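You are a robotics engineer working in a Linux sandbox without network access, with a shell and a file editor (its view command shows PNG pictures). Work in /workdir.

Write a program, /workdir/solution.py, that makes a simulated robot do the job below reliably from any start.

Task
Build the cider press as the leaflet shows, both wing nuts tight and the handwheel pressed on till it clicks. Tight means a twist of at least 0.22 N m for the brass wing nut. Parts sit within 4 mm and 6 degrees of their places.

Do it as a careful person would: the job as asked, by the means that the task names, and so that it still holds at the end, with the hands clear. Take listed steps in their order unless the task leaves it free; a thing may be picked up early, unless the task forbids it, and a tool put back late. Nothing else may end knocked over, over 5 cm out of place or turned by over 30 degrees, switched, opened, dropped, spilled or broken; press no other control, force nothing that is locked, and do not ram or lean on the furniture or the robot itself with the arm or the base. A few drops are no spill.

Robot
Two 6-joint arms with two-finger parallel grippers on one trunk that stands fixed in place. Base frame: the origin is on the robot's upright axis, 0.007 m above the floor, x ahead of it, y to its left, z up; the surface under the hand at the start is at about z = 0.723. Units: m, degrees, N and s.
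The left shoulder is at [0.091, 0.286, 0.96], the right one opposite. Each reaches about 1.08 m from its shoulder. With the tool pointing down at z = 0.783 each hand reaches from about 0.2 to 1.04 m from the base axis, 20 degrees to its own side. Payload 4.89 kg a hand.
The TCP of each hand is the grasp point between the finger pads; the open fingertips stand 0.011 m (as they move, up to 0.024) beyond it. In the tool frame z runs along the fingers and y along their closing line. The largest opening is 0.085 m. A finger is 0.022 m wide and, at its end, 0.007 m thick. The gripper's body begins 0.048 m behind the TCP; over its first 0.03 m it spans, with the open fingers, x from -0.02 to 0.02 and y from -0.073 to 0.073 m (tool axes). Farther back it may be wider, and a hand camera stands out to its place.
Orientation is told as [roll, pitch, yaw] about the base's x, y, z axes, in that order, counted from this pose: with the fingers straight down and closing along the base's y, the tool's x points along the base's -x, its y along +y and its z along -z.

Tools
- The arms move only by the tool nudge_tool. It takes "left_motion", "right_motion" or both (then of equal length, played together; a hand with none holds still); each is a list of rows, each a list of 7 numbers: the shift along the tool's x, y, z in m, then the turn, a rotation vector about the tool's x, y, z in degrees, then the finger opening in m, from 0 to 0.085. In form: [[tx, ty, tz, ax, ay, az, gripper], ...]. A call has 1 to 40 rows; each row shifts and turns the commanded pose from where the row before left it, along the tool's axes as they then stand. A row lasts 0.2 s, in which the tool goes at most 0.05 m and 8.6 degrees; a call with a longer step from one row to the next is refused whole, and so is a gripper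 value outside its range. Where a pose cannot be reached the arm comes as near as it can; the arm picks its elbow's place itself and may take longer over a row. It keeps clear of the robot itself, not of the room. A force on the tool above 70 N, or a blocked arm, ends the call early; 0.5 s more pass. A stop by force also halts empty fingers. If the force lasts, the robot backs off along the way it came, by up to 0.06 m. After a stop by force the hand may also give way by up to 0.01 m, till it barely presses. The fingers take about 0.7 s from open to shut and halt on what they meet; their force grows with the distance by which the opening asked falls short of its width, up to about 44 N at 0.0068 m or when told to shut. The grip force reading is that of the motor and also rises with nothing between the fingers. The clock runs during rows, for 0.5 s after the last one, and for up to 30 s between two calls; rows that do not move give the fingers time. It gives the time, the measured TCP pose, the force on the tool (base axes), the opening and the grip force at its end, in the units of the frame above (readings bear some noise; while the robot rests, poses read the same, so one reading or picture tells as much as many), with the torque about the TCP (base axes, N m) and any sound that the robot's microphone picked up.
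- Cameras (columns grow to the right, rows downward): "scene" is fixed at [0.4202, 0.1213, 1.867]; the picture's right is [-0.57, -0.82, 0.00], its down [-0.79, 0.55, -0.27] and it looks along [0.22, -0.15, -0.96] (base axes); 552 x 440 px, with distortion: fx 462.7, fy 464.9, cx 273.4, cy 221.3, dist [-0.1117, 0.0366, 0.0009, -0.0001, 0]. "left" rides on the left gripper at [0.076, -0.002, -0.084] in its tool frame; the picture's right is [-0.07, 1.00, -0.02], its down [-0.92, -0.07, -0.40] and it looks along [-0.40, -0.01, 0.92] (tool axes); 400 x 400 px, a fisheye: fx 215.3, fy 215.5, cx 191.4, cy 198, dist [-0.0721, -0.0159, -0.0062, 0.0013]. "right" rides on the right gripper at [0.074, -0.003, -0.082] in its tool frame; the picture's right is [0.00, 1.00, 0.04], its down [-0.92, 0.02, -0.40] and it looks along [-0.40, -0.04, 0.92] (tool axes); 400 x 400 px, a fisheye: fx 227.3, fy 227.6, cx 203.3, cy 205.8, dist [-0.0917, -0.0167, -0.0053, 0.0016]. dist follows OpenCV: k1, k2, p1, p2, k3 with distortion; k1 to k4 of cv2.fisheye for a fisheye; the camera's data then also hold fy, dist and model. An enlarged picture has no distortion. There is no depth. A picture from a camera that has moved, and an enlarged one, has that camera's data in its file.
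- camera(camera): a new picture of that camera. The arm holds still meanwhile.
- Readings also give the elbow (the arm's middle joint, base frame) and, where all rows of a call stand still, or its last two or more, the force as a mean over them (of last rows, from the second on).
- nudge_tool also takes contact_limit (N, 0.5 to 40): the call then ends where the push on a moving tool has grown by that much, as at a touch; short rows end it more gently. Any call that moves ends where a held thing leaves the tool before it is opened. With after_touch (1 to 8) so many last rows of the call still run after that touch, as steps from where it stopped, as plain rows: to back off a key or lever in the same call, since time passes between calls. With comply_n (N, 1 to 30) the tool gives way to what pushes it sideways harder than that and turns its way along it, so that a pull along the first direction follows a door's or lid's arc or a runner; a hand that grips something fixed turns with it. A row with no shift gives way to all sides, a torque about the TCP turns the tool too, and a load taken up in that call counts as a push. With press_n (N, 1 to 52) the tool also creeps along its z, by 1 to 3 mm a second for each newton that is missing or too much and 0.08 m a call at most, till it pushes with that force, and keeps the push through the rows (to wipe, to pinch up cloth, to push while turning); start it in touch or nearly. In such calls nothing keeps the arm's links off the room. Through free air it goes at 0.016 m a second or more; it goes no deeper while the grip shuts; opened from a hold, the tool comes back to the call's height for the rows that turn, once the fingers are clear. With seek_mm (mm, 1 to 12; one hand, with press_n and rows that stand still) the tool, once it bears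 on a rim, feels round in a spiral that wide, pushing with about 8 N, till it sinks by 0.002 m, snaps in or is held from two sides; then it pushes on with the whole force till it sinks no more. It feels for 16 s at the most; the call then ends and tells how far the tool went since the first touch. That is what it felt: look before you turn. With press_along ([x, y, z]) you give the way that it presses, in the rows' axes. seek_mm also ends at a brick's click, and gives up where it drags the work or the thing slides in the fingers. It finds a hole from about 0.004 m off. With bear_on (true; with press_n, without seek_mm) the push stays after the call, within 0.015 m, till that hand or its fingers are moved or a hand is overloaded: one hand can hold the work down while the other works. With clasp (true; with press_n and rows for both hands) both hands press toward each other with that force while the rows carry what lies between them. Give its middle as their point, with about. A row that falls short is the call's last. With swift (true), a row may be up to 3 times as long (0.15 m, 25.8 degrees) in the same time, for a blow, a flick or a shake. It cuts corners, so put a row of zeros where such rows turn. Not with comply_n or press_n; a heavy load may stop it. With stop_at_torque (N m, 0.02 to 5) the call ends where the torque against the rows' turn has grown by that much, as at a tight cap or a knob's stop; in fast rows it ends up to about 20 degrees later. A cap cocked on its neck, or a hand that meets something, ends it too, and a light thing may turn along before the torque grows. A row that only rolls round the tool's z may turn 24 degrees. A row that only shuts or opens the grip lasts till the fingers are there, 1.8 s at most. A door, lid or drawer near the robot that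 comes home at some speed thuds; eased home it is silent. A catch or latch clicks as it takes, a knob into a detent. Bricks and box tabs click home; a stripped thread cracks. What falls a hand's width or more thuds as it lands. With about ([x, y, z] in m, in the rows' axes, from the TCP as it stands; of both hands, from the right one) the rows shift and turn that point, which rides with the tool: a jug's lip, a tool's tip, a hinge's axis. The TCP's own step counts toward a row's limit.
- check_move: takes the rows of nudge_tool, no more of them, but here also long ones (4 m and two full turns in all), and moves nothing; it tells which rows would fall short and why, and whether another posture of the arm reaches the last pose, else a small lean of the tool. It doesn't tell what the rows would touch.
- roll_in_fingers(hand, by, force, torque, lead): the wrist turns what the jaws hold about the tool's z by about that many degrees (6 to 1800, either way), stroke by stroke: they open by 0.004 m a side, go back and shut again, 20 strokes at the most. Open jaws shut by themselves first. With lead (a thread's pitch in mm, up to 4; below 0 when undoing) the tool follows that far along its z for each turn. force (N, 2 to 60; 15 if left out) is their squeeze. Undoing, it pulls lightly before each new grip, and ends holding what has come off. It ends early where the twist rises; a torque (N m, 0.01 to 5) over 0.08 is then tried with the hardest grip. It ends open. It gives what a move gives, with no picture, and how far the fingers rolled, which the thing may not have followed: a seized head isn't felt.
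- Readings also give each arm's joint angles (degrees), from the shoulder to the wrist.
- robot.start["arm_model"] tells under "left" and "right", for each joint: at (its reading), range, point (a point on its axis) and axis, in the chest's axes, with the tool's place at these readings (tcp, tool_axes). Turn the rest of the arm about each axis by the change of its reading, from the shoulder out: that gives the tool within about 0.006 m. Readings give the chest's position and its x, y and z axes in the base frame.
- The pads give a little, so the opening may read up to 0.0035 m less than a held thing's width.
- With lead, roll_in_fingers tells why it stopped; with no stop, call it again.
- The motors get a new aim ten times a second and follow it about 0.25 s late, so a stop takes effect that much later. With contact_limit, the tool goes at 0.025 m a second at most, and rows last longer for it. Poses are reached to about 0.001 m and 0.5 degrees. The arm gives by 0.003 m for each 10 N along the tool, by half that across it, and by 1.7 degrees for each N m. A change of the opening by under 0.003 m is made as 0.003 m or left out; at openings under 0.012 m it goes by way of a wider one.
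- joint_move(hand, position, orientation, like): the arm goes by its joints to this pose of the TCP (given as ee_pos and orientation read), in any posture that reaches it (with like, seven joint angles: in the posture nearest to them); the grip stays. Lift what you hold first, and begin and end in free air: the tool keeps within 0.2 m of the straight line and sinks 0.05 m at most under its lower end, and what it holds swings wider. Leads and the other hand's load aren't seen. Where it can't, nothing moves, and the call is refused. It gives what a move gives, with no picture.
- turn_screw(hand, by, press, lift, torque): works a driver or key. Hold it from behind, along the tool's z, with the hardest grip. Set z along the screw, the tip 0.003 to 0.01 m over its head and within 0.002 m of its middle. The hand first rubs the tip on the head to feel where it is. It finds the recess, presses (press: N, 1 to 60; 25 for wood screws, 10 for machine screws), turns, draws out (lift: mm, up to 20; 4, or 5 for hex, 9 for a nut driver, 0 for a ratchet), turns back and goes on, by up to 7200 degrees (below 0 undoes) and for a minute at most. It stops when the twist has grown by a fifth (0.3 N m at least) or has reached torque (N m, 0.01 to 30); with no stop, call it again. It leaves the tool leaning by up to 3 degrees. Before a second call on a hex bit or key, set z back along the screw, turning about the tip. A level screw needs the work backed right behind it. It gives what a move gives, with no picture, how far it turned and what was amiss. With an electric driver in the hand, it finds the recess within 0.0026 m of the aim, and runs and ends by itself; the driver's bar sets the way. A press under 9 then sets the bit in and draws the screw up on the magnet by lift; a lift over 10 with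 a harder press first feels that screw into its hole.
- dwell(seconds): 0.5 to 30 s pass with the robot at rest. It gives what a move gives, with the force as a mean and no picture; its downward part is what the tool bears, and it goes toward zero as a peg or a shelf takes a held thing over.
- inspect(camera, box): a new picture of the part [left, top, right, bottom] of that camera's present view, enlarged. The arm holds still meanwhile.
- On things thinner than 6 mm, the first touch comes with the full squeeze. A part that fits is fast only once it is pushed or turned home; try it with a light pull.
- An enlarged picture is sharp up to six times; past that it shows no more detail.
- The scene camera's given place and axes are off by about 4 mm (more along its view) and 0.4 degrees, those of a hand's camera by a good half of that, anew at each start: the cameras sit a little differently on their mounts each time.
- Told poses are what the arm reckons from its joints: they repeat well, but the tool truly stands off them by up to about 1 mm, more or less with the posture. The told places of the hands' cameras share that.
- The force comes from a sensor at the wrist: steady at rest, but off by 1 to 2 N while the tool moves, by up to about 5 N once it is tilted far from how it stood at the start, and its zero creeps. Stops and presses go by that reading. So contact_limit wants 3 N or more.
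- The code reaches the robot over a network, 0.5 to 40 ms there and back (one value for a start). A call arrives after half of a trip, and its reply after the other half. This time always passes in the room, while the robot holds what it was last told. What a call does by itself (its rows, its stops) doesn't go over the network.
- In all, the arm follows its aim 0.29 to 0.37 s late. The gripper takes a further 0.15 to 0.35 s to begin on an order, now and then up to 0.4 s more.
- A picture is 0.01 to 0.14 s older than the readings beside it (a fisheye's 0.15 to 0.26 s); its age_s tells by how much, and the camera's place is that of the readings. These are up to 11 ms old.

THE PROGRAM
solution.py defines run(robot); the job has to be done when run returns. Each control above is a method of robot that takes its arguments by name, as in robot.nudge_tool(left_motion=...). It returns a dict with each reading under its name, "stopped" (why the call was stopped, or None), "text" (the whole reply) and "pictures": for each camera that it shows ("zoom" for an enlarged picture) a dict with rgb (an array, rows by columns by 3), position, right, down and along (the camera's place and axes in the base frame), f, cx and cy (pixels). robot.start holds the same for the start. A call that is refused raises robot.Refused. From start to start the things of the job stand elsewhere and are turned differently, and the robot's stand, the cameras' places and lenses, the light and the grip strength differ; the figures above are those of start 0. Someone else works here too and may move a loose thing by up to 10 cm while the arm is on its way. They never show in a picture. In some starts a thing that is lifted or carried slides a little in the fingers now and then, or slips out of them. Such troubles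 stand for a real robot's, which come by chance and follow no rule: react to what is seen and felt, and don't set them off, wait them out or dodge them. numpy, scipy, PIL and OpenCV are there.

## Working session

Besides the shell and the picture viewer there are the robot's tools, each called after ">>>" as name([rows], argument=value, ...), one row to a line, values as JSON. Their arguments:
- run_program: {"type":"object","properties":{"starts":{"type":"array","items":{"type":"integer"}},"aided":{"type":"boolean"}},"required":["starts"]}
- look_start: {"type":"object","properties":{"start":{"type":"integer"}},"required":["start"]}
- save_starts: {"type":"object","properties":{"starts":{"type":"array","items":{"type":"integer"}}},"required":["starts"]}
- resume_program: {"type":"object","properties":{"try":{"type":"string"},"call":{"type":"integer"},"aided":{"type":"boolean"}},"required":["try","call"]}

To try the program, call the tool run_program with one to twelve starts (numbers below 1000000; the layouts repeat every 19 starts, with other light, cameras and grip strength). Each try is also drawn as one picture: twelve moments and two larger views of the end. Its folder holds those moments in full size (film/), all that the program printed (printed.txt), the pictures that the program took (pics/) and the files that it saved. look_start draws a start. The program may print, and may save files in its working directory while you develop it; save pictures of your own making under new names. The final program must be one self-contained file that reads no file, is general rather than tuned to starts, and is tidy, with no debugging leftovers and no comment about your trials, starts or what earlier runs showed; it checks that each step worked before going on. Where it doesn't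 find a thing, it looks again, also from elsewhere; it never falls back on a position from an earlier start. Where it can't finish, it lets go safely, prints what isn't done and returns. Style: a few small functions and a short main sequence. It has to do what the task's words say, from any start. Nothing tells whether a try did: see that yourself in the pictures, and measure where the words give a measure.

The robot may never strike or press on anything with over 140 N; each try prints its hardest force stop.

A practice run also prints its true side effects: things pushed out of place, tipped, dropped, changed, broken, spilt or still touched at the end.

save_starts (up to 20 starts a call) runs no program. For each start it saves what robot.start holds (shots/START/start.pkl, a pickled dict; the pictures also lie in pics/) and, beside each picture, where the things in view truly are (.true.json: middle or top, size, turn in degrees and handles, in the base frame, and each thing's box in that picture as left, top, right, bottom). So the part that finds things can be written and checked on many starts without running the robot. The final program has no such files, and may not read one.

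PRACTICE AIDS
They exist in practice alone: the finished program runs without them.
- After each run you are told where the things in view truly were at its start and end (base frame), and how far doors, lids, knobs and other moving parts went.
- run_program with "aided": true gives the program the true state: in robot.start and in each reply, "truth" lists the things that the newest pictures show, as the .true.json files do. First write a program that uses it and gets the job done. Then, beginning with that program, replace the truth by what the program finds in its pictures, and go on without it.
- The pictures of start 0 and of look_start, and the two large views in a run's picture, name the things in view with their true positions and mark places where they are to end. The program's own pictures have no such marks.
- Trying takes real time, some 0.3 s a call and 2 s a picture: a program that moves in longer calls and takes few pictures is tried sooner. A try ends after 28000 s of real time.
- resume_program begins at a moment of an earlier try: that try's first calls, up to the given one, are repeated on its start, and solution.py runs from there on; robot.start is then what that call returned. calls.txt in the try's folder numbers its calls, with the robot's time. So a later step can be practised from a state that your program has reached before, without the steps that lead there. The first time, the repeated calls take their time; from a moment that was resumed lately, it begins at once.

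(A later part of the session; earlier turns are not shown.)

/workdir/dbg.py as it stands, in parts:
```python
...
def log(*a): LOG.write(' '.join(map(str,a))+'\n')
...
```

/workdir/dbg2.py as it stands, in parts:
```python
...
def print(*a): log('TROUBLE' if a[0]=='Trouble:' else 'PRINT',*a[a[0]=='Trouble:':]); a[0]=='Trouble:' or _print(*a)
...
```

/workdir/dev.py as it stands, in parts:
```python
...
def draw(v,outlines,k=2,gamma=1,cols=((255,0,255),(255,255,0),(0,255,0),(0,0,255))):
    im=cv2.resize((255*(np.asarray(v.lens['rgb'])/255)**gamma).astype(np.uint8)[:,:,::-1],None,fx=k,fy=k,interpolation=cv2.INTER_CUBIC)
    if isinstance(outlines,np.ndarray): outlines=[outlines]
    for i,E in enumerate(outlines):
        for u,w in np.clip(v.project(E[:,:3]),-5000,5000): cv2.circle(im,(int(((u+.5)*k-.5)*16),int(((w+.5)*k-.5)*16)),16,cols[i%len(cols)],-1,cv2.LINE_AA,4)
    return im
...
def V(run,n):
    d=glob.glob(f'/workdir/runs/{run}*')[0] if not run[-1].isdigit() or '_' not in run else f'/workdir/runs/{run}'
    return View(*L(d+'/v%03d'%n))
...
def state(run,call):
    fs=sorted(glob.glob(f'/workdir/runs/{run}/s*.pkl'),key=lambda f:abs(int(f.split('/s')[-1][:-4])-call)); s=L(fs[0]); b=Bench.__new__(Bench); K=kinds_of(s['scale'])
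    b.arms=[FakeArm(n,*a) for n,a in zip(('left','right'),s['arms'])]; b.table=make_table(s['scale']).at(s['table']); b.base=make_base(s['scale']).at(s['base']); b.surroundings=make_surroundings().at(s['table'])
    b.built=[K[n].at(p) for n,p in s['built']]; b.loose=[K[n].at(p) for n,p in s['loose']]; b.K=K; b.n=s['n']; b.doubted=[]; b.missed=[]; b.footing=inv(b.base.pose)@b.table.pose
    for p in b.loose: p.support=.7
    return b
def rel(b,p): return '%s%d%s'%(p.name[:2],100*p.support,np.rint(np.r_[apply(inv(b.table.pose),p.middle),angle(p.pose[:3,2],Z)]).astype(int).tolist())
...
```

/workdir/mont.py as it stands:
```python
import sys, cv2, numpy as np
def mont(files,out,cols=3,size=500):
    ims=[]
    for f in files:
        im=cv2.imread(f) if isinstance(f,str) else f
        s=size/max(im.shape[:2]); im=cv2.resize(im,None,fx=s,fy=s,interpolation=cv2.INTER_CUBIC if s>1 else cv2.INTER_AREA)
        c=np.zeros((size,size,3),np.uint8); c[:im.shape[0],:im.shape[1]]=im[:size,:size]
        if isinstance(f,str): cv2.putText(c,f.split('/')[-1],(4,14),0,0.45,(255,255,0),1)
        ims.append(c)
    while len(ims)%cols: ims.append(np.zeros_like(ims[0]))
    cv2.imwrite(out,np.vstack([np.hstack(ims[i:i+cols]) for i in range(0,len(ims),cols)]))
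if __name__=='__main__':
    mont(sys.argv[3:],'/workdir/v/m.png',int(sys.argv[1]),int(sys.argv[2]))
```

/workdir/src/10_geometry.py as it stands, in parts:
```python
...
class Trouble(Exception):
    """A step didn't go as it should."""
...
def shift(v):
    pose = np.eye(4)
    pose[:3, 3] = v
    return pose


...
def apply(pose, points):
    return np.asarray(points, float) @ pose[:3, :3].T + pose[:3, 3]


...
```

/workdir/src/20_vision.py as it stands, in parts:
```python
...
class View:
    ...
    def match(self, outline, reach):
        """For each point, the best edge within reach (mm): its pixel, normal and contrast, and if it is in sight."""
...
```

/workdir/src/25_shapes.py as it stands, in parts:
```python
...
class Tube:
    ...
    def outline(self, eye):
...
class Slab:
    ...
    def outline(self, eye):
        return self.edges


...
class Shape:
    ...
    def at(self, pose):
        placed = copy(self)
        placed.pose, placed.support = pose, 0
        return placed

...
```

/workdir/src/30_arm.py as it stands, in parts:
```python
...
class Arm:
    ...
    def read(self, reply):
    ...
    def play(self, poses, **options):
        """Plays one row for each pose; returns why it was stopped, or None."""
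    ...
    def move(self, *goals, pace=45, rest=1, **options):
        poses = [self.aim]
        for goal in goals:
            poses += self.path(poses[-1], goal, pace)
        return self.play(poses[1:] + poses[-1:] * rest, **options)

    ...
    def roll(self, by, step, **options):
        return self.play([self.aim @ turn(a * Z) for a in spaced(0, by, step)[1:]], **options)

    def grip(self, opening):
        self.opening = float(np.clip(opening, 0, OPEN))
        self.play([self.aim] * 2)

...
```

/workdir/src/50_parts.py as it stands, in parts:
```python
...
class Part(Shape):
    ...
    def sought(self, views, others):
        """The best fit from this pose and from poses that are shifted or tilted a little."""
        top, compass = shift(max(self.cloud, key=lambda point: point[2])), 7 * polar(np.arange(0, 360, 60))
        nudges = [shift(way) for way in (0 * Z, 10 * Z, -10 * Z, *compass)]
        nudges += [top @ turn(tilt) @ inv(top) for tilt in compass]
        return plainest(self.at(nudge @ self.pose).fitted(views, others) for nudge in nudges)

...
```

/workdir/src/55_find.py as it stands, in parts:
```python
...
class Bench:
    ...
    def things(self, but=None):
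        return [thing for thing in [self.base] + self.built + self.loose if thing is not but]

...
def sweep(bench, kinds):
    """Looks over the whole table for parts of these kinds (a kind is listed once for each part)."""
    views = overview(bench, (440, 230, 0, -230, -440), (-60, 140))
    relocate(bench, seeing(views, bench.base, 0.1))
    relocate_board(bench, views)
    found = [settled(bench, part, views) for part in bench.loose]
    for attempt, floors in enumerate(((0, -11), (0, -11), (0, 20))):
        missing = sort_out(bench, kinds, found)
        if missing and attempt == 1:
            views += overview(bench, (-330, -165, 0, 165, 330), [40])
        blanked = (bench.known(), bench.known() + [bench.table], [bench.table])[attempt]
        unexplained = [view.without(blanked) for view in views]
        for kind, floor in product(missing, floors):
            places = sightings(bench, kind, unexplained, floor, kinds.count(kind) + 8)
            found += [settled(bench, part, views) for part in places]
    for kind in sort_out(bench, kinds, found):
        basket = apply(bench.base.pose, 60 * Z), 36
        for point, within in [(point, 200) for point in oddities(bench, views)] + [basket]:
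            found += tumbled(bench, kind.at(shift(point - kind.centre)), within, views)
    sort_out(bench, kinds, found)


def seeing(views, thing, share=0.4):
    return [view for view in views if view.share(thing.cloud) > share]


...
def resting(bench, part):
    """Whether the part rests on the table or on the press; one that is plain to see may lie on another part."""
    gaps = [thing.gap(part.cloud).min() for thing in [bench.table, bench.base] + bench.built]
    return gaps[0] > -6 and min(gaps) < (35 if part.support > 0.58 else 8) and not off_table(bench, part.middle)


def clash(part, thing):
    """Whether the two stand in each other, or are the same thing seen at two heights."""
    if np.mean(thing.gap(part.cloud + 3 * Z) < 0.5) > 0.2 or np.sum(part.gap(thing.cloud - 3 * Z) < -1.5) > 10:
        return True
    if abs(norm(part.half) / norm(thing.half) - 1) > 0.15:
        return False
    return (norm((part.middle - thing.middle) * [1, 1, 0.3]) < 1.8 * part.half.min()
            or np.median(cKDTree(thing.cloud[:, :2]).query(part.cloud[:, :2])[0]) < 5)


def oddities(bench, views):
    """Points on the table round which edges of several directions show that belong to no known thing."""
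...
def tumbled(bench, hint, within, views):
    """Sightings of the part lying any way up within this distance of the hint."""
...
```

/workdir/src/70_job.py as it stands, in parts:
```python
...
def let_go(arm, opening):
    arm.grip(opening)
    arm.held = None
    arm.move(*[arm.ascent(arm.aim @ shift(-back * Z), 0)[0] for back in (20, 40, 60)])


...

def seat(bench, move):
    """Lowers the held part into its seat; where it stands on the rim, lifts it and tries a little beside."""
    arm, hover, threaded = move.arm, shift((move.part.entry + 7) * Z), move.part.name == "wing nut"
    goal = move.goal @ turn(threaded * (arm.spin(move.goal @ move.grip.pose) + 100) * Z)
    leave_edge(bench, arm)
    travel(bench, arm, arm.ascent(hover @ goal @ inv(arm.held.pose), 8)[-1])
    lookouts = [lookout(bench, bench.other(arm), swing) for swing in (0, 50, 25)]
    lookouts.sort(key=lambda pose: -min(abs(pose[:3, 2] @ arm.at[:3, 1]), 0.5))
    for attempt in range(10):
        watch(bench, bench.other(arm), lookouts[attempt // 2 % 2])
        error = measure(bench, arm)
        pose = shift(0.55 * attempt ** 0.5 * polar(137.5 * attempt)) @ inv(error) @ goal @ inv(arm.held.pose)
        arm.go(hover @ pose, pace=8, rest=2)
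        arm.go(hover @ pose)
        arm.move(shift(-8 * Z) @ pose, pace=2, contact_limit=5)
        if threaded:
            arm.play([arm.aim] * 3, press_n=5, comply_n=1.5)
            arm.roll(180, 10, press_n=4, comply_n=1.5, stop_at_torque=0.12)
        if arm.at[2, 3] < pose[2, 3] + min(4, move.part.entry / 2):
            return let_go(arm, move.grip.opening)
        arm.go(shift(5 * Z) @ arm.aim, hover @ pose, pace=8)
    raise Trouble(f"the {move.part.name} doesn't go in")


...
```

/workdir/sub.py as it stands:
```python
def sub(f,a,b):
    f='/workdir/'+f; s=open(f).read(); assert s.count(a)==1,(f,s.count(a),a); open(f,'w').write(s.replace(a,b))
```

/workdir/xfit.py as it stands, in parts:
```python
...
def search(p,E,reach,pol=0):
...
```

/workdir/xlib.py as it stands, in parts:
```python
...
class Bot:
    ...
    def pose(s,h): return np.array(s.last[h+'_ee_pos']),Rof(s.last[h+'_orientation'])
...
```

```bash
cd /workdir && cat dbg2.py e14.py e17.py; ls runs/036_start149 | head -30; grep -n "" runs/036_start149/log.txt | sed -n '/ 47[0-9] /,$p' | head -120 | cut -c1-220
```

```text
import traceback
FITS=[]; _quiet=[0]; _t0=time.time()
def wrap(owner,name,before=None,after=None):
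    f=owner[name] if isinstance(owner,dict) else getattr(owner,name)
    def g(*a,**k):
        if before: before(*a,**k)
        r=f(*a,**k)
        if after: after(r,*a,**k)
        return r
    if isinstance(owner,dict): owner[name]=g
    else: setattr(owner,name,g)
G=globals(); nm=lambda p:getattr(p,'name','base')
def caller(): return next(f.name for f in traceback.extract_stack()[::-1] if f.name not in ('g','caller','<lambda>','<listcomp>','<genexpr>','move','play','go','roll','grip') and not f.name.startswith('_'))
def _ov(v,o): pickle.dump((v.project(o[:,:3]),0),open('o%03d.pkl'%v.n,'ab'))
def _ref(r,self,views,spread,reaches,others=(),pivot=None):
    c=caller()
    if c not in ('take','sweep'): return
    pv=shift(self.middle) if pivot is None else pivot
    log('  fit',c,views[0].n,'sup %.2f'%r.support,untwist(inv(pv)@r.pose@inv(self.pose)@pv).round(1)[[0,1,5]])
    if c=='take': _ov(views[0],r.outline(views[0],others))
wrap(Shape,'refined',after=_ref)
_last=[0]
wrap(G,'look_twice',after=lambda r,*a:_last.__setitem__(0,r))
def _ex(r,b,p):
    log('  exam',_n[0]-1,'sup %.2f'%r.support,(r.middle-p.middle).round(1),'tilt %.0f'%angle(r.pose[:3,2],Z))
    for v in _last[0]: _ov(v,r.outline(v,b.cover(r)))
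wrap(G,'examine',after=_ex)
_b=[0]
wrap(G,'relocate',before=lambda b,v:_b.__setitem__(0,b.base.pose),after=lambda r,b,v:log('  base sup %.2f'%b.base.support,untwist(inv(_b[0])@b.base.pose).round(1)[[0,1,5]]))
_seated=seated
def seated(b,step,views,least):
    p=_seated(b,step,views,0); log('  seated',views[0].n,p.name[:5],'sup %.2f/%.2f'%(p.support,least),untwist(inv(b.base.pose@step.seat)@p.pose).round(1))
    for v in views: _ov(v,p.outline(v,b.cover()))
    return p if p.support>=least else None
_h=[None]
def _m0(b,a):
    _h[0]=a.held and a.held.pose
    if a.held: pickle.dump((a.name,a.held.name,a.held.pose,a.width,_calls[0]),open('m%03d.pkl'%(_n[0]+1),'wb'))
_v=[]
wrap(Arm,'look',after=lambda v,*a:(_v.append(v),_v.__delitem__(slice(0,-2))))
def _m1(e,b,a):
    o=a.load(a.at).outline(_v[0],b.cover()); _ov(_v[0],o); _ov(_v[1],a.load(a.at).outline(_v[1],b.cover()))
    log('  meas',_n[0]-1,'err',e[:3,3].round(1),'held',untwist(a.held.pose@inv(_h[0])).round(1),'%.2f'%support(_v[0],o))
wrap(G,'measure',before=_m0,after=_m1)
_print=print
def print(*a): log('TROUBLE' if a[0]=='Trouble:' else 'PRINT',*a[a[0]=='Trouble:':]); a[0]=='Trouble:' or _print(*a)
_calls=[0]
def _pl(r,arm,poses,**o):
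    c=caller(); l=arm.reply; odd=[k[:40] for k in l if 'reach' in k or 'clear' in k or 'short' in k]
    why='' if not r else 'touch' if 'as much as was asked' in r else r[r.find(')')+2:][:50]
    if (o and c!='take') or r or odd or l.get('heard') or (c=='take' and arm.opening==0) or (c=='twist_home' and abs(arm.torque[2])>.38): log('  mv',c,arm.name[0],'#%d'%_calls[0],arm.at[:3,3].round(1),'dz %.1f'%(arm.at-poses[-1])[2,3],'F',arm.force,'Tz',arm.torque[2],'w %.1f'%arm.width,why,l.get('heard',''),*odd)
wrap(Arm,'play',after=_pl)
def _state(bench,tag):
    pickle.dump(dict(scale=bench.base.scale,table=bench.table.pose,base=bench.base.pose,built=[(p.name,p.pose) for p in bench.built],loose=[(p.name,p.pose) for p in bench.loose],arms=[(a.fix,a.mount,dict(a.lens,rgb=None)) for a in bench.arms],n=_n[0]),open('s%03d.pkl'%_calls[0],'wb'))
def _plan(r,bench,parts,goal,fair):
    m,final=r
    if not m: return log(' plan none',len(parts))
    a,c=m.start@m.grip.pose,m.goal@m.grip.pose
    if len(parts)==1: log(' plan',m.arm.name,'c%.0f w%d/%d tilt %.0f/%.0f spin %.0f/%.0f'%(m.cost,m.grip.width,m.grip.opening,angle(a[:3,2],-Z),angle(c[:3,2],-Z),m.arm.spin(a),m.arm.spin(c)),'from',untwist(inv(bench.table.pose)@m.start).round(),'FINAL' if final else untwist(inv(bench.table.pose)@m.goal).round())
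wrap(G,'plan',after=_plan)
wrap(G,'opening_up',after=lambda m,b,p:m and log(' opening',m.arm.name,'c%.0f'%m.cost,(inv(b.base.pose)@m.start)[:2,3].round(),(inv(b.table.pose)@m.goal)[:2,3].round()))
wrap(G,'tease',before=lambda b,p:log(' tease',way_into_open(b,p).round()))
wrap(G,'carry',before=lambda b,s,f:(log('STEP',len(b.built),s.kind.name,'call',_calls[0],'real %.0f'%(time.time()-_t0)),_state(b,'')))
_s0=[0]
wrap(G,'sweep',before=lambda b,k:(_state(b,''),_s0.__setitem__(0,_n[0])),after=lambda r,b,k:log('SWEEP','%d+%d'%(_s0[0]+1,_n[0]-_s0[0]),len(b.loose),'of',len(k),' '.join('%s%d%s'%(p.name[:2],100*p.support,np.rint(np.r_[apply(inv(b.table.pose),p.middle),angle(p.pose[:3,2],Z)]).astype(int).tolist()) for p in b.loose[::-1] if p.support<.62 or angle(p.pose[:3,2],Z)>15 or p.name[0]=='w')))
class Counted:
    def __init__(s,r): s._r=r
    def __getattr__(s,n):
        f=getattr(s._r,n)
        if n in ('start','Refused'): return f
        def g(*a,**k): _calls[0]+=1; return f(*a,**k)
        return g
_run=run
def run(robot):
    try: _run(Counted(robot))
    except Exception as e: log(traceback.format_exc()); _print('CRASH',repr(e)[:200])
    finally: log('END real %.0f'%(time.time()-_t0))
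# stress test: drops parts at random moments of a carry
S=dict(rng=None,left=None,n=0,b=None,per={})
RATE={'oak stave':.25,'wing nut':.2}; MOST=7
def _tk(r,bench,move):
    S['b']=bench; S['rng']=S['rng'] or np.random.default_rng(int(bench.base.pose[0,3]*100)); S['left']=None
    n=move.part.name; k=len(bench.built)
    if move.cost and S['n']<MOST and S['per'].get(k,0)<1 and S['rng'].random()<RATE.get(n,.5):
        S['left']=int(S['rng'].integers(3,30))
wrap(G,'take',after=_tk)
_order=Arm.order
def _dropping(arm,control,**a):
    key=arm.name+'_motion'; names=[f.name for f in traceback.extract_stack()]
    if S['left'] is not None and arm.held and key in a and ('travel' in names or 'leave_edge' in names):
        rows=a[key]
        if 'contact_limit' in a: S['left']=min(S['left'],0) if S['rng'].random()<.3 else 999
        if S['left']<len(rows):
            k=S['left']; S['left']=None; S['n']+=1; S['per'][len(S['b'].built)]=1
            w=min(arm.width+7,85)/1000; rows=rows[:k]+[r[:6]+[w] for r in (rows[k:]+[[0]*7]*4)[:4]]
            name=arm.held.name; _order(arm,control,**{key:rows})
            log('DROP',name,apply(inv(S['b'].base.pose),arm.load(arm.at).middle).round())
            _order(arm,control,**{key:[[0]*7]})
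            arm.reply=dict(arm.reply,stopped='TEST left the tool'); return
        S['left']-=len(rows)
    _order(arm,control,**a)
Arm.order=_dropping
# with e14: mostly drops of the parts other than staves
RATE={'oak stave':.06,'wing nut':.35,'black foot hoop':.6,'drain plate':.6,'steel top hoop':.7,'screw beam':.7,'handwheel':.7}; MOST=7
_fp=fit_part
def fit_part(bench,step,count):
    k='f%d'%len(bench.built); S[k]=S.get(k,0)+1
    if S[k]>7: raise RuntimeError('stuck')
    return _fp(bench,step,count)
calls.txt
film
film.png
log.txt
m036.pkl
m043.pkl
m050.pkl
m057.pkl
m064.pkl
m071.pkl
m078.pkl
m085.pkl
m092.pkl
m099.pkl
m106.pkl
m113.pkl
m120.pkl
m127.pkl
m136.pkl
m143.pkl
m145.pkl
m147.pkl
m149.pkl
m159.pkl
m199.pkl
o033.pkl
o034.pkl
o035.pkl
o036.pkl
o037.pkl
```

```bash
cd /workdir && n=$(grep -n "call 482" runs/036_start149/log.txt | head -1 | cut -d: -f1); sed -n "$((n-25)),$((n+50))p" runs/036_start149/log.txt | cut -c1-240; echo; head -8 runs/036_start149/log.txt | cut -c1-200; cat runs/036_start149/printed.txt | tail -20 | cut -c1-200
```

```text
  base sup 0.57 [0.4 0.  0. ]
  seated 138 steel sup 0.64/0.36 [-0.1 -0.  -0.   0.   0.2 -0. ]
STEP 15 screw beam call 426 real 1568
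  exam 140 sup 0.68 [ 0.3 -0.2  0.3] tilt 0
 plan left c20 w15/27 tilt 15/15 spin 0/-10 from [159.  -9.  -0.  -0.   0. -98.] FINAL
  fit take 142 sup 0.72 [-0.1 -0.2  0. ]
  mv take l #435 [973.9 231.  835.6] dz 0.4 F [-0.5 -0.4  1.5] Tz -0.05 w 14.8  
  mv travel l #437 [816.8 225.6 997.7] dz -0.3 F [ 1.3 -0.2 -3.4] Tz 0.0 w 14.8  
  meas 143 err [ 0.4 -0.   0.2] held [-0.4 -0.1  0.4 -0.1 -0.2 -0. ] 0.73
  mv seat l #443 [815.7 224.9 978.1] dz 28.3 F [ 1.  -1.9 -2.7] Tz -0.01 w 14.8 touch 
  meas 145 err [0.1 0.5 0.2] held [-0.  -0.3  0.9 -2.4 -0.2  0.2] 0.58
  mv seat l #449 [815.9 225.8 979. ] dz 28.4 F [ 1.1 -1.3 -2.7] Tz -0.01 w 14.8 touch 
  meas 147 err [ 0.2 -0.4 -0. ] held [-0.4 -0.5 -0.8 -1.9  0.4  0.2] 0.56
  mv seat l #456 [815.9 226.9 982.7] dz 32.8 F [ 0.9  1.2 -3.7] Tz -0.01 w 14.8 touch 
  meas 149 err [0.4 0.  0.1] held [ 0.  -0.4 -0.4  0.3  0.  -0.1] 0.67
  mv seat l #462 [816.2 227.5 958.2] dz 8.7 F [ 1.2  0.  -2. ] Tz 0.01 w 14.8 touch 
  base sup 0.53 [-0.2 -0.1  0. ]
  seated 151 screw sup 0.61/0.36 [ 0.  -0.3  0.6  0.   0.1 -0.3]
STEP 16 wing nut call 468 real 1681
  exam 153 sup 0.90 [ 0.3 -0.3  0.5] tilt 90
 plan left c24 w10/22 tilt 21/53 spin 25/81 from [-13. 380.   8. -92.  30. -61.] [  63.  332.    3.  -10.   24. -133.]
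  fit take 155 sup 0.95 [ 0.1  0.  -0.4]
  mv take l #477 [802.8 610.1 779.2] dz -0.1 F [ 2.2 -0.6  0.9] Tz -0.09 w 9.9  
  mv travel l #479 [835.2 553.2 794.6] dz -0.6 F [ 1.6 -0.2  2.7] Tz -0.12 w 9.9  
  mv set_down l #480 [835.4 553.3 780.6] dz 4.4 F [1.6 0.  3.3] Tz -0.11 w 9.9 touch 
STEP 16 wing nut call 482 real 1732
  exam 156 sup 0.91 [-1.9  1.9 -2.5] tilt 1
 plan left c10 w4/16 tilt 1/0 spin -43/88 from [  61.  334.    0.    0.   -1. -122.] FINAL
  fit take 158 sup 0.88 [ 0.1 -0.  -0.5]
  mv take l #490 [851.9 565.2 783.7] dz -0.0 F [ 0.9 -0.7  0.2] Tz 0.02 w 3.5  
  mv travel l #492 [812.3 332.5 975.4] dz -0.6 F [ 0.9 -0.5 -0.1] Tz 0.01 w 3.5  
  meas 159 err [ 0.  -0.5 -0.3] held [ 0.6  0.  -0.6  0.2 -0.3  0.1] 0.74
  mv seat l #498 [811.3 333.7 959.6] dz 11.3 F [ 1.1 -0.8  1. ] Tz 0.02 w 3.5 touch 
  mv seat l #499 [811.2 333.7 959.6] dz -0.0 F [ 0.4 -0.6  5. ] Tz 0.02 w 3.5  
  mv seat l #500 [811.5 332.7 958.9] dz -0.7 F [ 1.2 -0.6  4.9] Tz 0.06 w 3.5  
TROUBLE the left hand didn't arrive
  mv free_hands l #506 [857.  565.1 990.4] dz 242.7 F [  0.1  -0.5 -16.6] Tz 0.02 w 4.1 touch 
  base sup 0.53 [0. 0. 0.]
SWEEP 161+30 2 of 3 wi62[22, -211, 8, 92]
  base sup 0.53 [0. 0. 0.]
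  seated 191 wing  sup 0.30/0.46 [-0.7 -0.3 -2.4  0.1 -0.3 61.2]
STEP 16 wing nut call 576 real 2292
  exam 193 sup 0.93 [-0.4  0.   1.3] tilt 90
 plan left c31 w10/22 tilt 17/61 spin 1/55 from [  12. -213.    9.  -86.   50.  -76.] [ -63.  376.    3.  -14.   18. -104.]
  fit take 195 sup 0.88 [-0.2  0.4 -0.3]
  mv take l #585 [873.2  11.5 780.9] dz 0.0 F [ 2.8 -1.4  1.2] Tz -0.11 w 9.9  
  mv travel l #587 [711.6 580.4 793.3] dz 0.2 F [ 0.6 -0.2  3.1] Tz -0.05 w 9.9  
  mv set_down l #588 [711.6 580.4 778.1] dz 4.0 F [ 0.7 -0.2  3. ] Tz -0.08 w 9.9 touch 
STEP 16 wing nut call 590 real 2353
  exam 196 sup 0.85 [-0.6  0.7 -1.9] tilt 0
 plan left c10 w4/16 tilt 0/0 spin -63/88 from [-64. 377.   1.   1.   0. -96.] FINAL
  fit take 198 sup 0.86 [-0.1 -0.1  0. ]
  mv take l #598 [724.  596.7 784.4] dz 0.0 F [ 1.3 -0.3  0.6] Tz 0.02 w 3.5  
  mv travel l #603 [811.7 333.2 975.6] dz -0.4 F [ 2.2 -0.7  0.1] Tz -0.02 w 3.5  
  meas 199 err [-0.2  0.1 -0.1] held [-0.1  0.1  0.6 -0.4  0.3  0.6] 0.66
  mv seat l #609 [812.2 332.2 949.8] dz 0.5 F [ 1.9 -0.3  0.1] Tz 0.02 w 3.5  
  mv seat l #610 [812.4 332.2 944.1] dz -5.4 F [ 1.8 -0.5 -0.1] Tz 0.02 w 3.5  
  mv seat l #611 [812.3 332.6 919.5] dz -24.6 F [ 2.2 -0.8 -0.1] Tz 0.0 w 3.5  
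  mv let_go l #612 [812.2 332.5 919.5] dz 0.0 F [ 1.9 -0.2  0.4] Tz 0.02 w 15.9  thud
  base sup 0.53 [0. 0. 0.]
  seated 201 wing  sup 0.28/0.36 [-0.4 -0.1  2.5 -0.1  0.3 44.5]
TROUBLE the wing nut isn't in its place
  base sup 0.53 [0. 0. 0.]
SWEEP 203+30 1 of 3 
  base sup 0.53 [0. 0. 0.]
  seated 233 wing  sup 0.28/0.46 [-0.5 -0.1  2.5 -0.1  0.1 44.7]
STEP 16 wing nut call 685 real 2844
TROUBLE no wing nut is in sight
  base sup 0.53 [0. 0. 0.]
SWEEP 235+30 1 of 3 
  base sup 0.53 [0. 0. 0.]
  seated 265 wing  sup 0.26/0.46 [-0.3 -0.1  2.6 -0.1  0.2 44.6]
STEP 16 wing nut call 754 real 3239
TROUBLE no wing nut is in sight
  base sup 0.53 [0. 0. 0.]
SWEEP 267+30 1 of 3 

  base sup 0.77 [-0.1  0.3  0.1]
SWEEP 13+20 19 of 19 wi57[22, -211, 8, 94] wi65[-5, 386, 8, 88] bl56[130, 375, 14, 1] st60[136, -398, 7, 10] oa61[8, 239, 47, 0]
STEP 0 black foot hoop call 68 real 410
  exam 33 sup 0.69 [ 0.5 -0.6 -0. ] tilt 0
 plan left c11 w3/15 tilt 0/0 spin 20/31 from [131. 375.  -1.   1.  -0. 173.] FINAL
  fit take 35 sup 0.76 [-0.   0.5 -0. ]
  mv take l #77 [915.5 543.6 793.5] dz 0.3 F [0.3 0.2 0.4] Tz -0.01 w 3.2  
  mv travel l #79 [777.5 176.5 845.2] dz -0.1 F [ 0.7  0.3 -1. ] Tz 0.02 w 3.2  
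CRASH RuntimeError('stuck')
```

View /workdir/runs/036_start149/film.png

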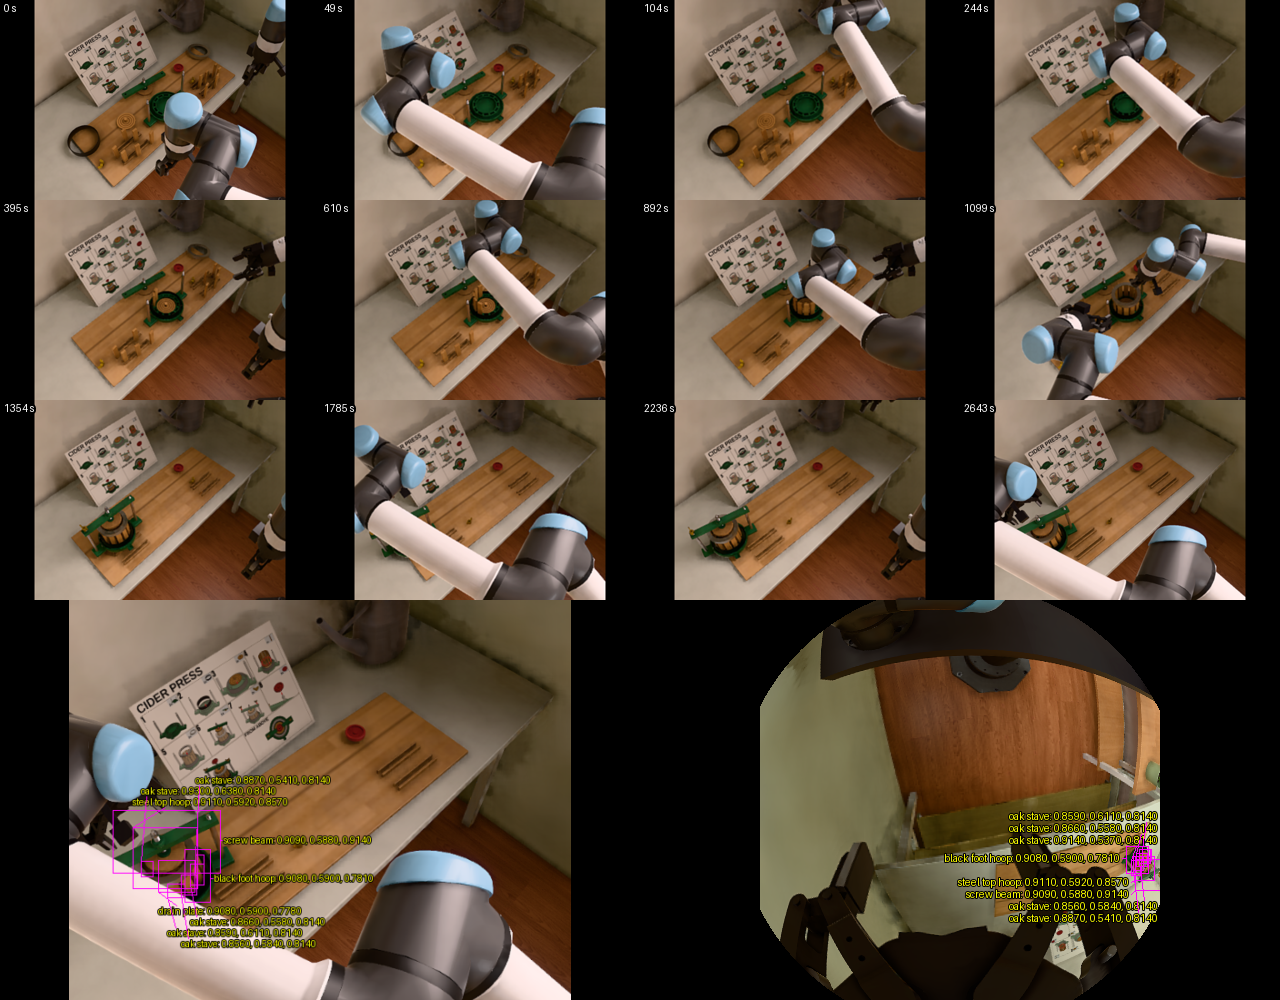

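```bash
cd /workdir && sed -n '496,510p' runs/036_start149/calls.txt | cut -c1-260; python3 - <<'E'
import glob,re
for f in sorted(glob.glob('runs/03[1-6]_*/log.txt')):
    L=open(f).read().split('\n'); cur=''; out=[]
    for i,l in enumerate(L):
        if l.startswith('STEP'): cur=l
        if 'wing nut' in cur and l.startswith('  mv seat') and not L[i-1].startswith('  mv seat') and L[i+2].startswith('  mv seat'):
            g=lambda l:(float(re.search(r'\[(.*?)\]',l).group(1).split()[2]),float(re.search(r'dz (\S+)',l).group(1)),float(re.search(r'Tz (\S+)',l).group(1)))
            a,b,c=g(l),g(L[i+1]),g(L[i+2])
            p=a[0]-a[1]+8
            out.append('%.1f>%.1f>%.1f(T%.2f)'%(a[0]-p,b[0]-p,c[0]-p,c[2]))
    print(f[5:17],*out)
E
```

```text
496 1254.5 s nudge_tool
497 1255.5 s nudge_tool
498 1257.4 s nudge_tool
499 1258.7 s nudge_tool
500 1263.0 s nudge_tool
501 1268.5 s nudge_tool
502 1269.6 s nudge_tool
503 1274.2 s nudge_tool
504 1278.0 s nudge_tool
505 1279.1 s nudge_tool
506 1280.2 s nudge_tool
507 1282.1 s nudge_tool
508 1283.6 s nudge_tool
509 1286.9 s nudge_tool
510 1287.0 s inspect
031_start117 0.8>0.8>0.2(T0.06) 0.6>0.6>0.2(T0.06)
031_start118
031_start119 0.6>0.6>0.0(T0.07)
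031_start120
032_start121 2.1>2.1>1.6(T0.03) 2.0>1.9>1.2(T-0.02)
032_start122 1.7>1.7>0.9(T0.05) 5.3>5.3>1.2(T0.04)
032_start123
032_start124 1.2>1.1>0.6(T0.05) 0.6>0.6>0.1(T0.03)
033_start125
033_start126
033_start127
033_start128
034_start129 -0.4>-0.5>-1.2(T0.05) 0.1>0.1>-0.4(T0.04)
034_start130 2.3>2.3>1.6(T0.04) 2.2>2.2>1.9(T0.06)
034_start131 0.4>0.4>-0.2(T0.05) 1.0>1.0>0.4(T0.04)
034_start132 -0.3>-0.3>-0.8(T0.06) 0.3>0.3>-0.3(T0.08)
035_start133 0.9>0.9>0.4(T0.03) 0.8>0.8>0.4(T0.01)
035_start134 6.2>6.1>1.2(T0.04) 0.8>0.8>0.0(T0.04)
035_start135 0.0>0.0>-0.7(T0.07) 3.5>0.6>0.0(T0.02)
035_start136 0.4>0.4>-0.1(T0.06) 0.9>0.9>0.5(T0.08)
035_start137 1.0>1.0>0.3(T0.06) 5.8>5.8>1.2(T0.03)
035_start138 0.8>0.8>0.4(T0.01) 0.6>0.6>-0.1(T-0.01)
035_start139 1.1>1.1>0.5(T0.04) 1.0>1.0>0.6(T0.07)
035_start140 1.9>1.9>1.2(T0.05) 1.6>1.6>1.1(T0.04)
035_start141 1.1>1.1>0.4(T0.06) 1.1>1.1>0.4(T0.03)
035_start142 5.2>5.2>0.1(T0.09) 0.6>0.6>0.1(T0.04)
035_start143 1.0>1.0>0.4(T0.02) 1.1>1.1>0.5(T0.00)
035_start144 0.0>0.0>-0.7(T0.09) 4.0>0.4>-0.4(T0.05)
036_start145 0.5>0.5>-0.2(T0.03) 0.8>0.8>0.2(T0.05)
036_start146 1.4>1.4>0.6(T0.02) 5.5>1.7>-0.6(T0.05)
036_start147
036_start148 6.3>6.3>0.3(T0.06) -0.4>-0.4>-1.0(T0.01)
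036_start149 3.3>3.3>2.6(T0.06) -7.5>-13.2>-37.8(T0.00)
036_start150 0.9>0.9>0.3(T0.03) 1.0>1.0>0.2(T0.05)
036_start151 0.5>0.5>-0.1(T0.04) -0.1>-0.1>-0.9(T0.05)
036_start152 0.8>0.8>0.3(T0.05)
```

```bash
cd /workdir && diff -r src bak/src035 | head -20; python3 - <<'E'
import glob,re,collections
import numpy as np
D=collections.defaultdict(list)
for f in sorted(glob.glob('runs/03[1-6]_*/log.txt')):
    L=open(f).read().split('\n'); cur=''
    for i,l in enumerate(L):
        if l.startswith('STEP'): cur=' '.join(l.split()[2:4])
        if l.startswith('  mv seat') and not L[i-1].startswith('  mv seat'):
            dz=float(re.search(r'dz (\S+)',l).group(1))-8
            D[cur].append(dz)
            if 'touch' not in l: print(f[5:17],cur,l[:140])
for k,v in D.items():
    v=np.array(v); print(k,len(v),'low',np.percentile(v[v<4],[0,5,50,95,100]).round(1),'high',np.sort(v[v>=4]).round(1)[:14])
E
```

```text
diff -r src/20_vision.py bak/src035/20_vision.py
133,134d132
<     if not len(outline):
<         return 0
033_start125 oak stave   mv seat l #671 [686.4 175.  901.9] dz -0.0 F [-0.2 -0.7 -1.3] Tz 0.01 w 30.4  thud
036_start149 wing nut   mv seat l #609 [812.2 332.2 949.8] dz 0.5 F [ 1.9 -0.3  0.1] Tz 0.02 w 3.5  
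black foot 35 low [-2.1 -0.9 -0.2  0.3  0.6] high []
drain plate 34 low [1.2 1.2 1.5 1.9 2.1] high []
oak stave 444 low [-8.  -0.7  0.1  0.9  2.5] high [ 5.8 14.4 14.7 16.2 16.8 16.9 17.  17.  17.1 17.2 17.2 17.3 17.4 17.5]
steel top 31 low [-1.1 -1.  -0.3  0.2  0.8] high [12.8 13. ]
screw beam 34 low [-0.2 -0.1  0.6  1.1  1.3] high [ 9.9 20.3 20.4 22.8 24.7 24.8 27.7]
wing nut 54 low [-7.5 -0.4  0.8  2.3  3.5] high [4.  5.2 5.3 5.5 5.8 6.2 6.3]
handwheel call 38 low [-0.6 -0.5  0.8  2.3  3.7] high [5.3 5.7 6.3 6.4 6.4 6.5 6.7 6.8 6.9 6.9 7.3 7.5 8. ]
```

```bash
cd /workdir && n=$(grep -n "DROP steel" runs/036_start147/log.txt | head -1 | cut -d: -f1); sed -n "$((n-4)),$((n+16))p" runs/036_start147/log.txt | cut -c1-200; cat dev.py | head -70; cat t47.py | head -40; ls runs/036_start147/s*.pkl | tail -12
```

```text
  exam 156 sup 0.71 [ 0.1  0.1 -0.1] tilt 8
 plan right c18 w17/29 tilt 28/30 spin -20/-18 from [ 165. -389.   -4.    7.    4.   23.] FINAL
  fit take 158 sup 0.74 [-0.1  0.1 -0.1]
  mv take r #464 [1009.2 -166.1  770.5] dz -0.3 F [ 0.9 -0.7  2.1] Tz 0.13 w 17.1  
DROP steel top hoop [  0.  -0. 189.]
  mv travel r #467 [789.7 194.1 947.2] dz 47.3 F [ 1.4 -0.3  1.2] Tz 0.16 w 0.0 EST left the tool 
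TROUBLE the right hand was TEST left the tool
  base sup 0.39 [0.4 1.  0.3]
SWEEP 159+30 4 of 5 wi60[41, -432, -5, 89] wi75[-124, 308, -5, 89]
  base sup 0.61 [-0.6 -0.9 -0.4]
  seated 191 steel sup 0.28/0.46 [-0.9  0.7 -0.1 -0.6  0.3  0. ]
STEP 14 steel top hoop call 541 real 2087
TROUBLE no steel top hoop is in sight
  base sup 0.37 [0.6 0.6 0.2]
SWEEP 193+30 4 of 5 wi63[40, -432, -5, 91] wi73[-124, 308, -4, 90]
  base sup 0.60 [-0.7 -0.6 -0.2]
  seated 225 steel sup 0.32/0.46 [-1.3  0.9  0.2 -0.1  0.2  0. ]
STEP 14 steel top hoop call 612 real 2453
TROUBLE no steel top hoop is in sight
  base sup 0.38 [0.7 0.5 0.2]
SWEEP 227+30 4 of 5 wi63[40, -432, -5, 90] wi71[-124, 309, -4, 90]
import glob, pickle, sys
for _f in sorted(glob.glob('/workdir/src/[0-8]*.py')): exec(compile(open(_f).read(),_f,'exec'))
np.set_printoptions(precision=2,suppress=True,linewidth=170)
def L(f): return pickle.load(open(f if f.endswith('.pkl') else f+'.pkl','rb'))
def draw(v,outlines,k=2,gamma=1,cols=((255,0,255),(255,255,0),(0,255,0),(0,0,255))):
    im=cv2.resize((255*(np.asarray(v.lens['rgb'])/255)**gamma).astype(np.uint8)[:,:,::-1],None,fx=k,fy=k,interpolation=cv2.INTER_CUBIC)
    if isinstance(outlines,np.ndarray): outlines=[outlines]
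    for i,E in enumerate(outlines):
        for u,w in np.clip(v.project(E[:,:3]),-5000,5000): cv2.circle(im,(int(((u+.5)*k-.5)*16),int(((w+.5)*k-.5)*16)),16,cols[i%len(cols)],-1,cv2.LINE_AA,4)
    return im
from mont import mont
def V(run,n):
    d=glob.glob(f'/workdir/runs/{run}*')[0] if not run[-1].isdigit() or '_' not in run else f'/workdir/runs/{run}'
    return View(*L(d+'/v%03d'%n))
def sheet(run,ns,cols=5,size=380):
    ims=[]
    for n in ns:
        im=np.asarray(V(run,n).lens['rgb'])[:,:,::-1].copy(); cv2.putText(im,str(n),(4,16),0,.6,(255,255,0),2); ims.append(im)
    mont(ims,'/workdir/v/m.png',cols,size)
def vray(v,u,w): return unit(v.pose[:3,:3]@[(u-v.lens['cx'])/v.lens['f'],(w-v.lens['cy'])/v.lens['f'],1])
def tri(obs):
    A=np.zeros((3,3));b=np.zeros(3)
    for v,u,w in obs:
        d=vray(v,u,w); M=np.eye(3)-np.outer(d,d); A+=M; b+=M@v.eye
    return np.linalg.solve(A,b)
def onz(v,u,w,z): d=vray(v,u,w); return v.eye+d*(z-v.eye[2])/d[2]
def ortho(v,o,ex,ey,half,n=600,grid=5,c=(0,0),gamma=.7):
    a=(np.arange(n)+.5)/n*2*half-half; U,W=np.meshgrid(a+c[0],-a+c[1])
    im=cv2.remap((255*(np.asarray(v.lens['rgb'])/255)**gamma).astype(np.uint8)[:,:,::-1].copy(),v.project(o+U[...,None]*ex+W[...,None]*ey).astype(np.float32),None,cv2.INTER_CUBIC)
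    if not grid: return im
    ov=im.copy(); ks=range(-60,61); q=lambda k:(int(round((k*grid-c[0]+half)/2/half*n-.5)),int(round((c[1]-k*grid+half)/2/half*n-.5)))
    for k in ks: cv2.line(ov,(q(k)[0],0),(q(k)[0],n),(255,255,0),1); cv2.line(ov,(0,q(k)[1]),(n,q(k)[1]),(255,255,0),1)
    im=cv2.addWeighted(im,.75,ov,.25,0)
    for k in ks: cv2.putText(im,'%g'%(k*grid),(q(k)[0]-8,10),0,.35,(255,255,255),1); cv2.putText(im,'%g'%(k*grid),(0,q(k)[1]+3),0,.35,(255,255,255),1)
    return im
class FakeArm(Arm):
    def __init__(s,name,fix,mount,lens):
        s.name=name; s.side=1 if name=='left' else -1; s.shoulder=np.array([60,420*s.side,960]); s.home=shift([350,320*s.side,1130])@DOWN
        s.at=s.aim=s.home; s.width=s.opening=85; s.held=None; s.fix,s.mount,s.lens=fix,mount,lens
def kinds_of(scale): return {k.name:k for k in (f(scale) for f in (make_hoop,make_plate,make_stave,make_top_hoop,make_beam,make_nut,make_wheel))}
def state(run,call):
    fs=sorted(glob.glob(f'/workdir/runs/{run}/s*.pkl'),key=lambda f:abs(int(f.split('/s')[-1][:-4])-call)); s=L(fs[0]); b=Bench.__new__(Bench); K=kinds_of(s['scale'])
    b.arms=[FakeArm(n,*a) for n,a in zip(('left','right'),s['arms'])]; b.table=make_table(s['scale']).at(s['table']); b.base=make_base(s['scale']).at(s['base']); b.surroundings=make_surroundings().at(s['table'])
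    b.built=[K[n].at(p) for n,p in s['built']]; b.loose=[K[n].at(p) for n,p in s['loose']]; b.K=K; b.n=s['n']; b.doubted=[]; b.missed=[]; b.footing=inv(b.base.pose)@b.table.pose
    for p in b.loose: p.support=.7
    return b
def rel(b,p): return '%s%d%s'%(p.name[:2],100*p.support,np.rint(np.r_[apply(inv(b.table.pose),p.middle),angle(p.pose[:3,2],Z)]).astype(int).tolist())
def crops(views,point,half=45,most=4):
    out=[]
    for v in views:
        u,w=v.project(point[None])[0]
        if 5<u<395 and 5<w<395:
            h=half*v.lens['f']/norm(point-v.eye); out.append(cv2.resize(cv2.getRectSubPix(np.asarray(v.lens['rgb'])[:,:,::-1].copy(),(int(2*h),int(2*h)),(float(u),float(w))),(300,300),interpolation=cv2.INTER_CUBIC))
    return (out+[np.zeros((300,300,3),np.uint8)]*most)[:most]
from dev import *
ims=[]
for s in range(133,145):
    run=f'035_start{s}'; b=state(run,9999); n=max(int(f[-7:-4]) for f in glob.glob(f'runs/{run}/v*.pkl'))
    v=V(run,n); u,w=v.project(apply(b.base.pose,150*Z)[None])[0]; h=135*v.lens['f']/norm(apply(b.base.pose,150*Z)-v.eye)
    ims.append(cv2.getRectSubPix(np.asarray(v.lens['rgb'])[:,:,::-1].copy(),(int(2.2*h),int(2.2*h)),(float(u),float(w)))[::-1,::-1].copy())
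mont(ims,'v/m.png',6,210)
runs/036_start147/s356.pkl
runs/036_start147/s379.pkl
runs/036_start147/s403.pkl
runs/036_start147/s426.pkl
runs/036_start147/s455.pkl
runs/036_start147/s469.pkl
runs/036_start147/s541.pkl
runs/036_start147/s612.pkl
runs/036_start147/s683.pkl
runs/036_start147/s754.pkl
runs/036_start147/s825.pkl
runs/036_start147/s896.pkl
```

```bash
cd /workdir && cat > t49.py <<'E'
from dev import *
import time
run='036_start147'; ims=[]
for call,first in ((469,159),(541,193),(612,227)):
    b=state(run,call); views=[V(run,n) for n in range(first,first+30)]
    k=b.K['steel top hoop']; b.loose=[p for p in b.loose if p.name!=k.name]
    t=time.time()
    f=list(tumbled(b,k.at(shift(apply(b.base.pose,125*Z)-k.centre)),70,views))
    f.sort(key=lambda p:-p.support)
    print([(rel(b,p),resting(b,p),[nm for nm in [getattr(t,'name','base') for t in b.things() if clash(p,t)]]) for p in f[:4]],time.time()-t)
    p=k.at(b.base.pose@shift((104.6*b.base.scale+8)*Z)); q=p.sought(seeing(views,p),[b.base]+b.built); print('sought',rel(b,q))
    if call==469:
        for v in seeing(views,f[0]): ims.append(draw(v,f[0].outline(v,[b.base]+b.built)))
mont(ims,'v/m.png',3,420)
E
OMP_NUM_THREADS=1 python3 t49.py
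```

```text
[('st70[-2, 3, 118, 6]', True, ['black foot hoop']), ('st70[-2, 3, 118, 6]', True, ['black foot hoop']), ('st69[-2, 3, 118, 6]', True, ['black foot hoop']), ('st48[-3, 4, 132, 173]', True, [])] 16.284498929977417
sought st70[-2, 3, 118, 6]
[('st70[-2, 2, 118, 6]', True, ['black foot hoop']), ('st69[-2, 2, 118, 6]', True, ['black foot hoop']), ('st69[-2, 2, 118, 6]', True, ['black foot hoop']), ('st50[-3, 4, 133, 173]', True, [])] 24.538933277130127
sought st71[-2, 2, 118, 6]
[('st70[-2, 2, 118, 6]', True, ['black foot hoop']), ('st70[-2, 2, 118, 6]', True, ['black foot hoop']), ('st70[-2, 2, 118, 6]', True, ['black foot hoop']), ('st51[-3, 4, 133, 172]', True, [])] 20.283573150634766
sought st71[-2, 2, 118, 6]
```

View /workdir/v/m.png

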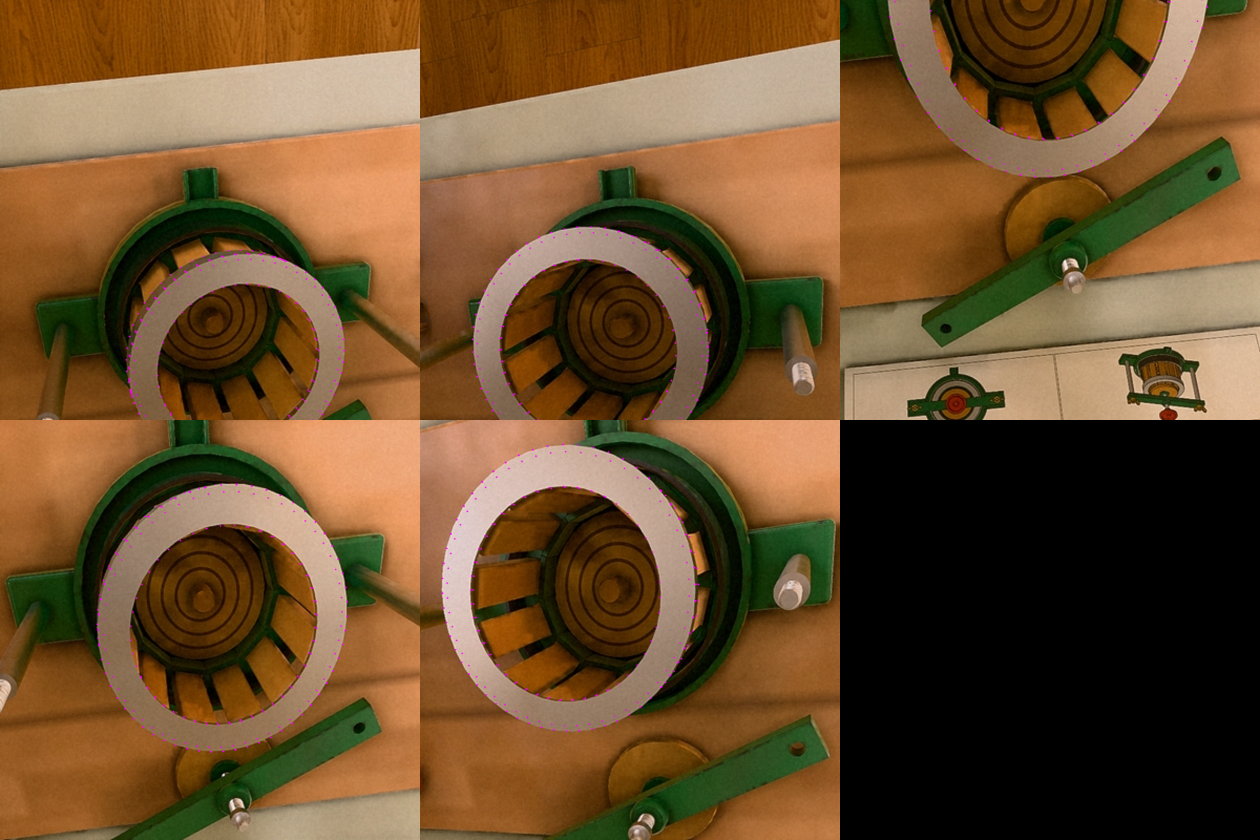

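```bash
cd /workdir && cat sub.py && python3 - <<'E'
from sub import sub
sub('src/55_find.py','''        basket = apply(bench.base.pose, 60 * Z), 36
        for point, within in [(point, 200) for point in oddities(bench, views)] + [basket]:
''','''        on_press = [(apply(bench.base.pose, z * Z), within) for z, within in ((60, 36), (120, 50), (180, 120))]
        for point, within in [(point, 200) for point in oddities(bench, views)] + on_press:
''')
sub('src/55_find.py','''    if abs(norm(part.half) / norm(thing.half) - 1) > 0.15:
''','''    if abs(norm(part.half) / norm(thing.half) - 1) > 0.15 or abs(part.middle - thing.middle)[2] > 65:
''')
sub('src/70_job.py','''        arm.move(shift(-8 * Z) @ pose, pace=2, contact_limit=5)
        if threaded:
            arm.play([arm.aim] * 3, press_n=5, comply_n=1.5)
            arm.roll(180, 10, press_n=4, comply_n=1.5, stop_at_torque=0.12)
        if arm.at[2, 3] < pose[2, 3] + min(4, move.part.entry / 2):
            return let_go(arm, move.grip.opening)
''','''        if not arm.move(shift(-8 * Z) @ pose, pace=2, contact_limit=5):
            raise Trouble(f"the seat of the {move.part.name} isn't where it was")
        if start_thread(arm, pose) if threaded else (arm.at - pose)[2, 3] < 4:
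            return let_go(arm, move.grip.opening)
''')
sub('src/70_job.py','''def seat(bench, move):
''','''def start_thread(arm, pose):
    """Turns the held nut onto its stud; tells whether it has sunk to this pose, or holds against a light pull."""
    arm.play([arm.aim] * 3, press_n=5, comply_n=1.5)
    arm.roll(180, 10, press_n=4, comply_n=1.5, stop_at_torque=0.12)
    if (arm.at - pose)[2, 3] < 2.2:
        return True
    arm.move(shift(3 * Z) @ arm.aim, rest=3)
    return arm.force[2] < -3


def seat(bench, move):
''')
E
cat > t50.py <<'E'
from dev import *
import time,re
# ghosts on the press for kinds that are really elsewhere
for run,step in (('035_start133',None),):
    pass
seen=0
for f in sorted(glob.glob('runs/03[156]_*/log.txt')):
    run=f.split('/')[1]; built=0; done=set()
    for l in open(f):
        if l.startswith('STEP'): built=int(l.split()[1]); call=int(l.split('call ')[1].split()[0])
        m=re.match(r'SWEEP (\d+)\+(\d+) (\d+) of (\d+)',l)
        if m and built>=8 and m[3]==m[4] and built not in done:
            done.add(built); print(run,built,call,m[1],m[2])
E
OMP_NUM_THREADS=1 python3 t50.py
```

```text
def sub(f,a,b):
    f='/workdir/'+f; s=open(f).read(); assert s.count(a)==1,(f,s.count(a),a); open(f,'w').write(s.replace(a,b))
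035_start135 13 368 147 20
035_start136 8 272 102 20
035_start137 15 440 153 20
035_start138 13 433 152 20
035_start138 15 641 226 20
035_start139 16 519 180 20
035_start140 16 456 152 20
035_start140 17 635 189 20
035_start142 16 445 149 20
035_start143 10 296 106 20
036_start145 13 513 185 30
036_start145 17 828 283 20
036_start145 18 1056 343 20
036_start146 9 355 132 30
036_start146 13 551 205 30
036_start146 14 664 252 20
036_start146 16 769 291 20
036_start146 18 1020 336 20
036_start148 9 333 122 20
036_start148 16 559 198 20
036_start148 17 818 278 20
036_start148 18 956 309 20
036_start150 11 377 136 20
036_start150 14 526 187 20
036_start150 16 647 229 20
036_start150 17 792 260 20
036_start151 15 584 212 20
036_start151 17 814 276 20
036_start152 15 470 166 20
036_start152 16 597 219 30
036_start152 17 1279 487 30
```

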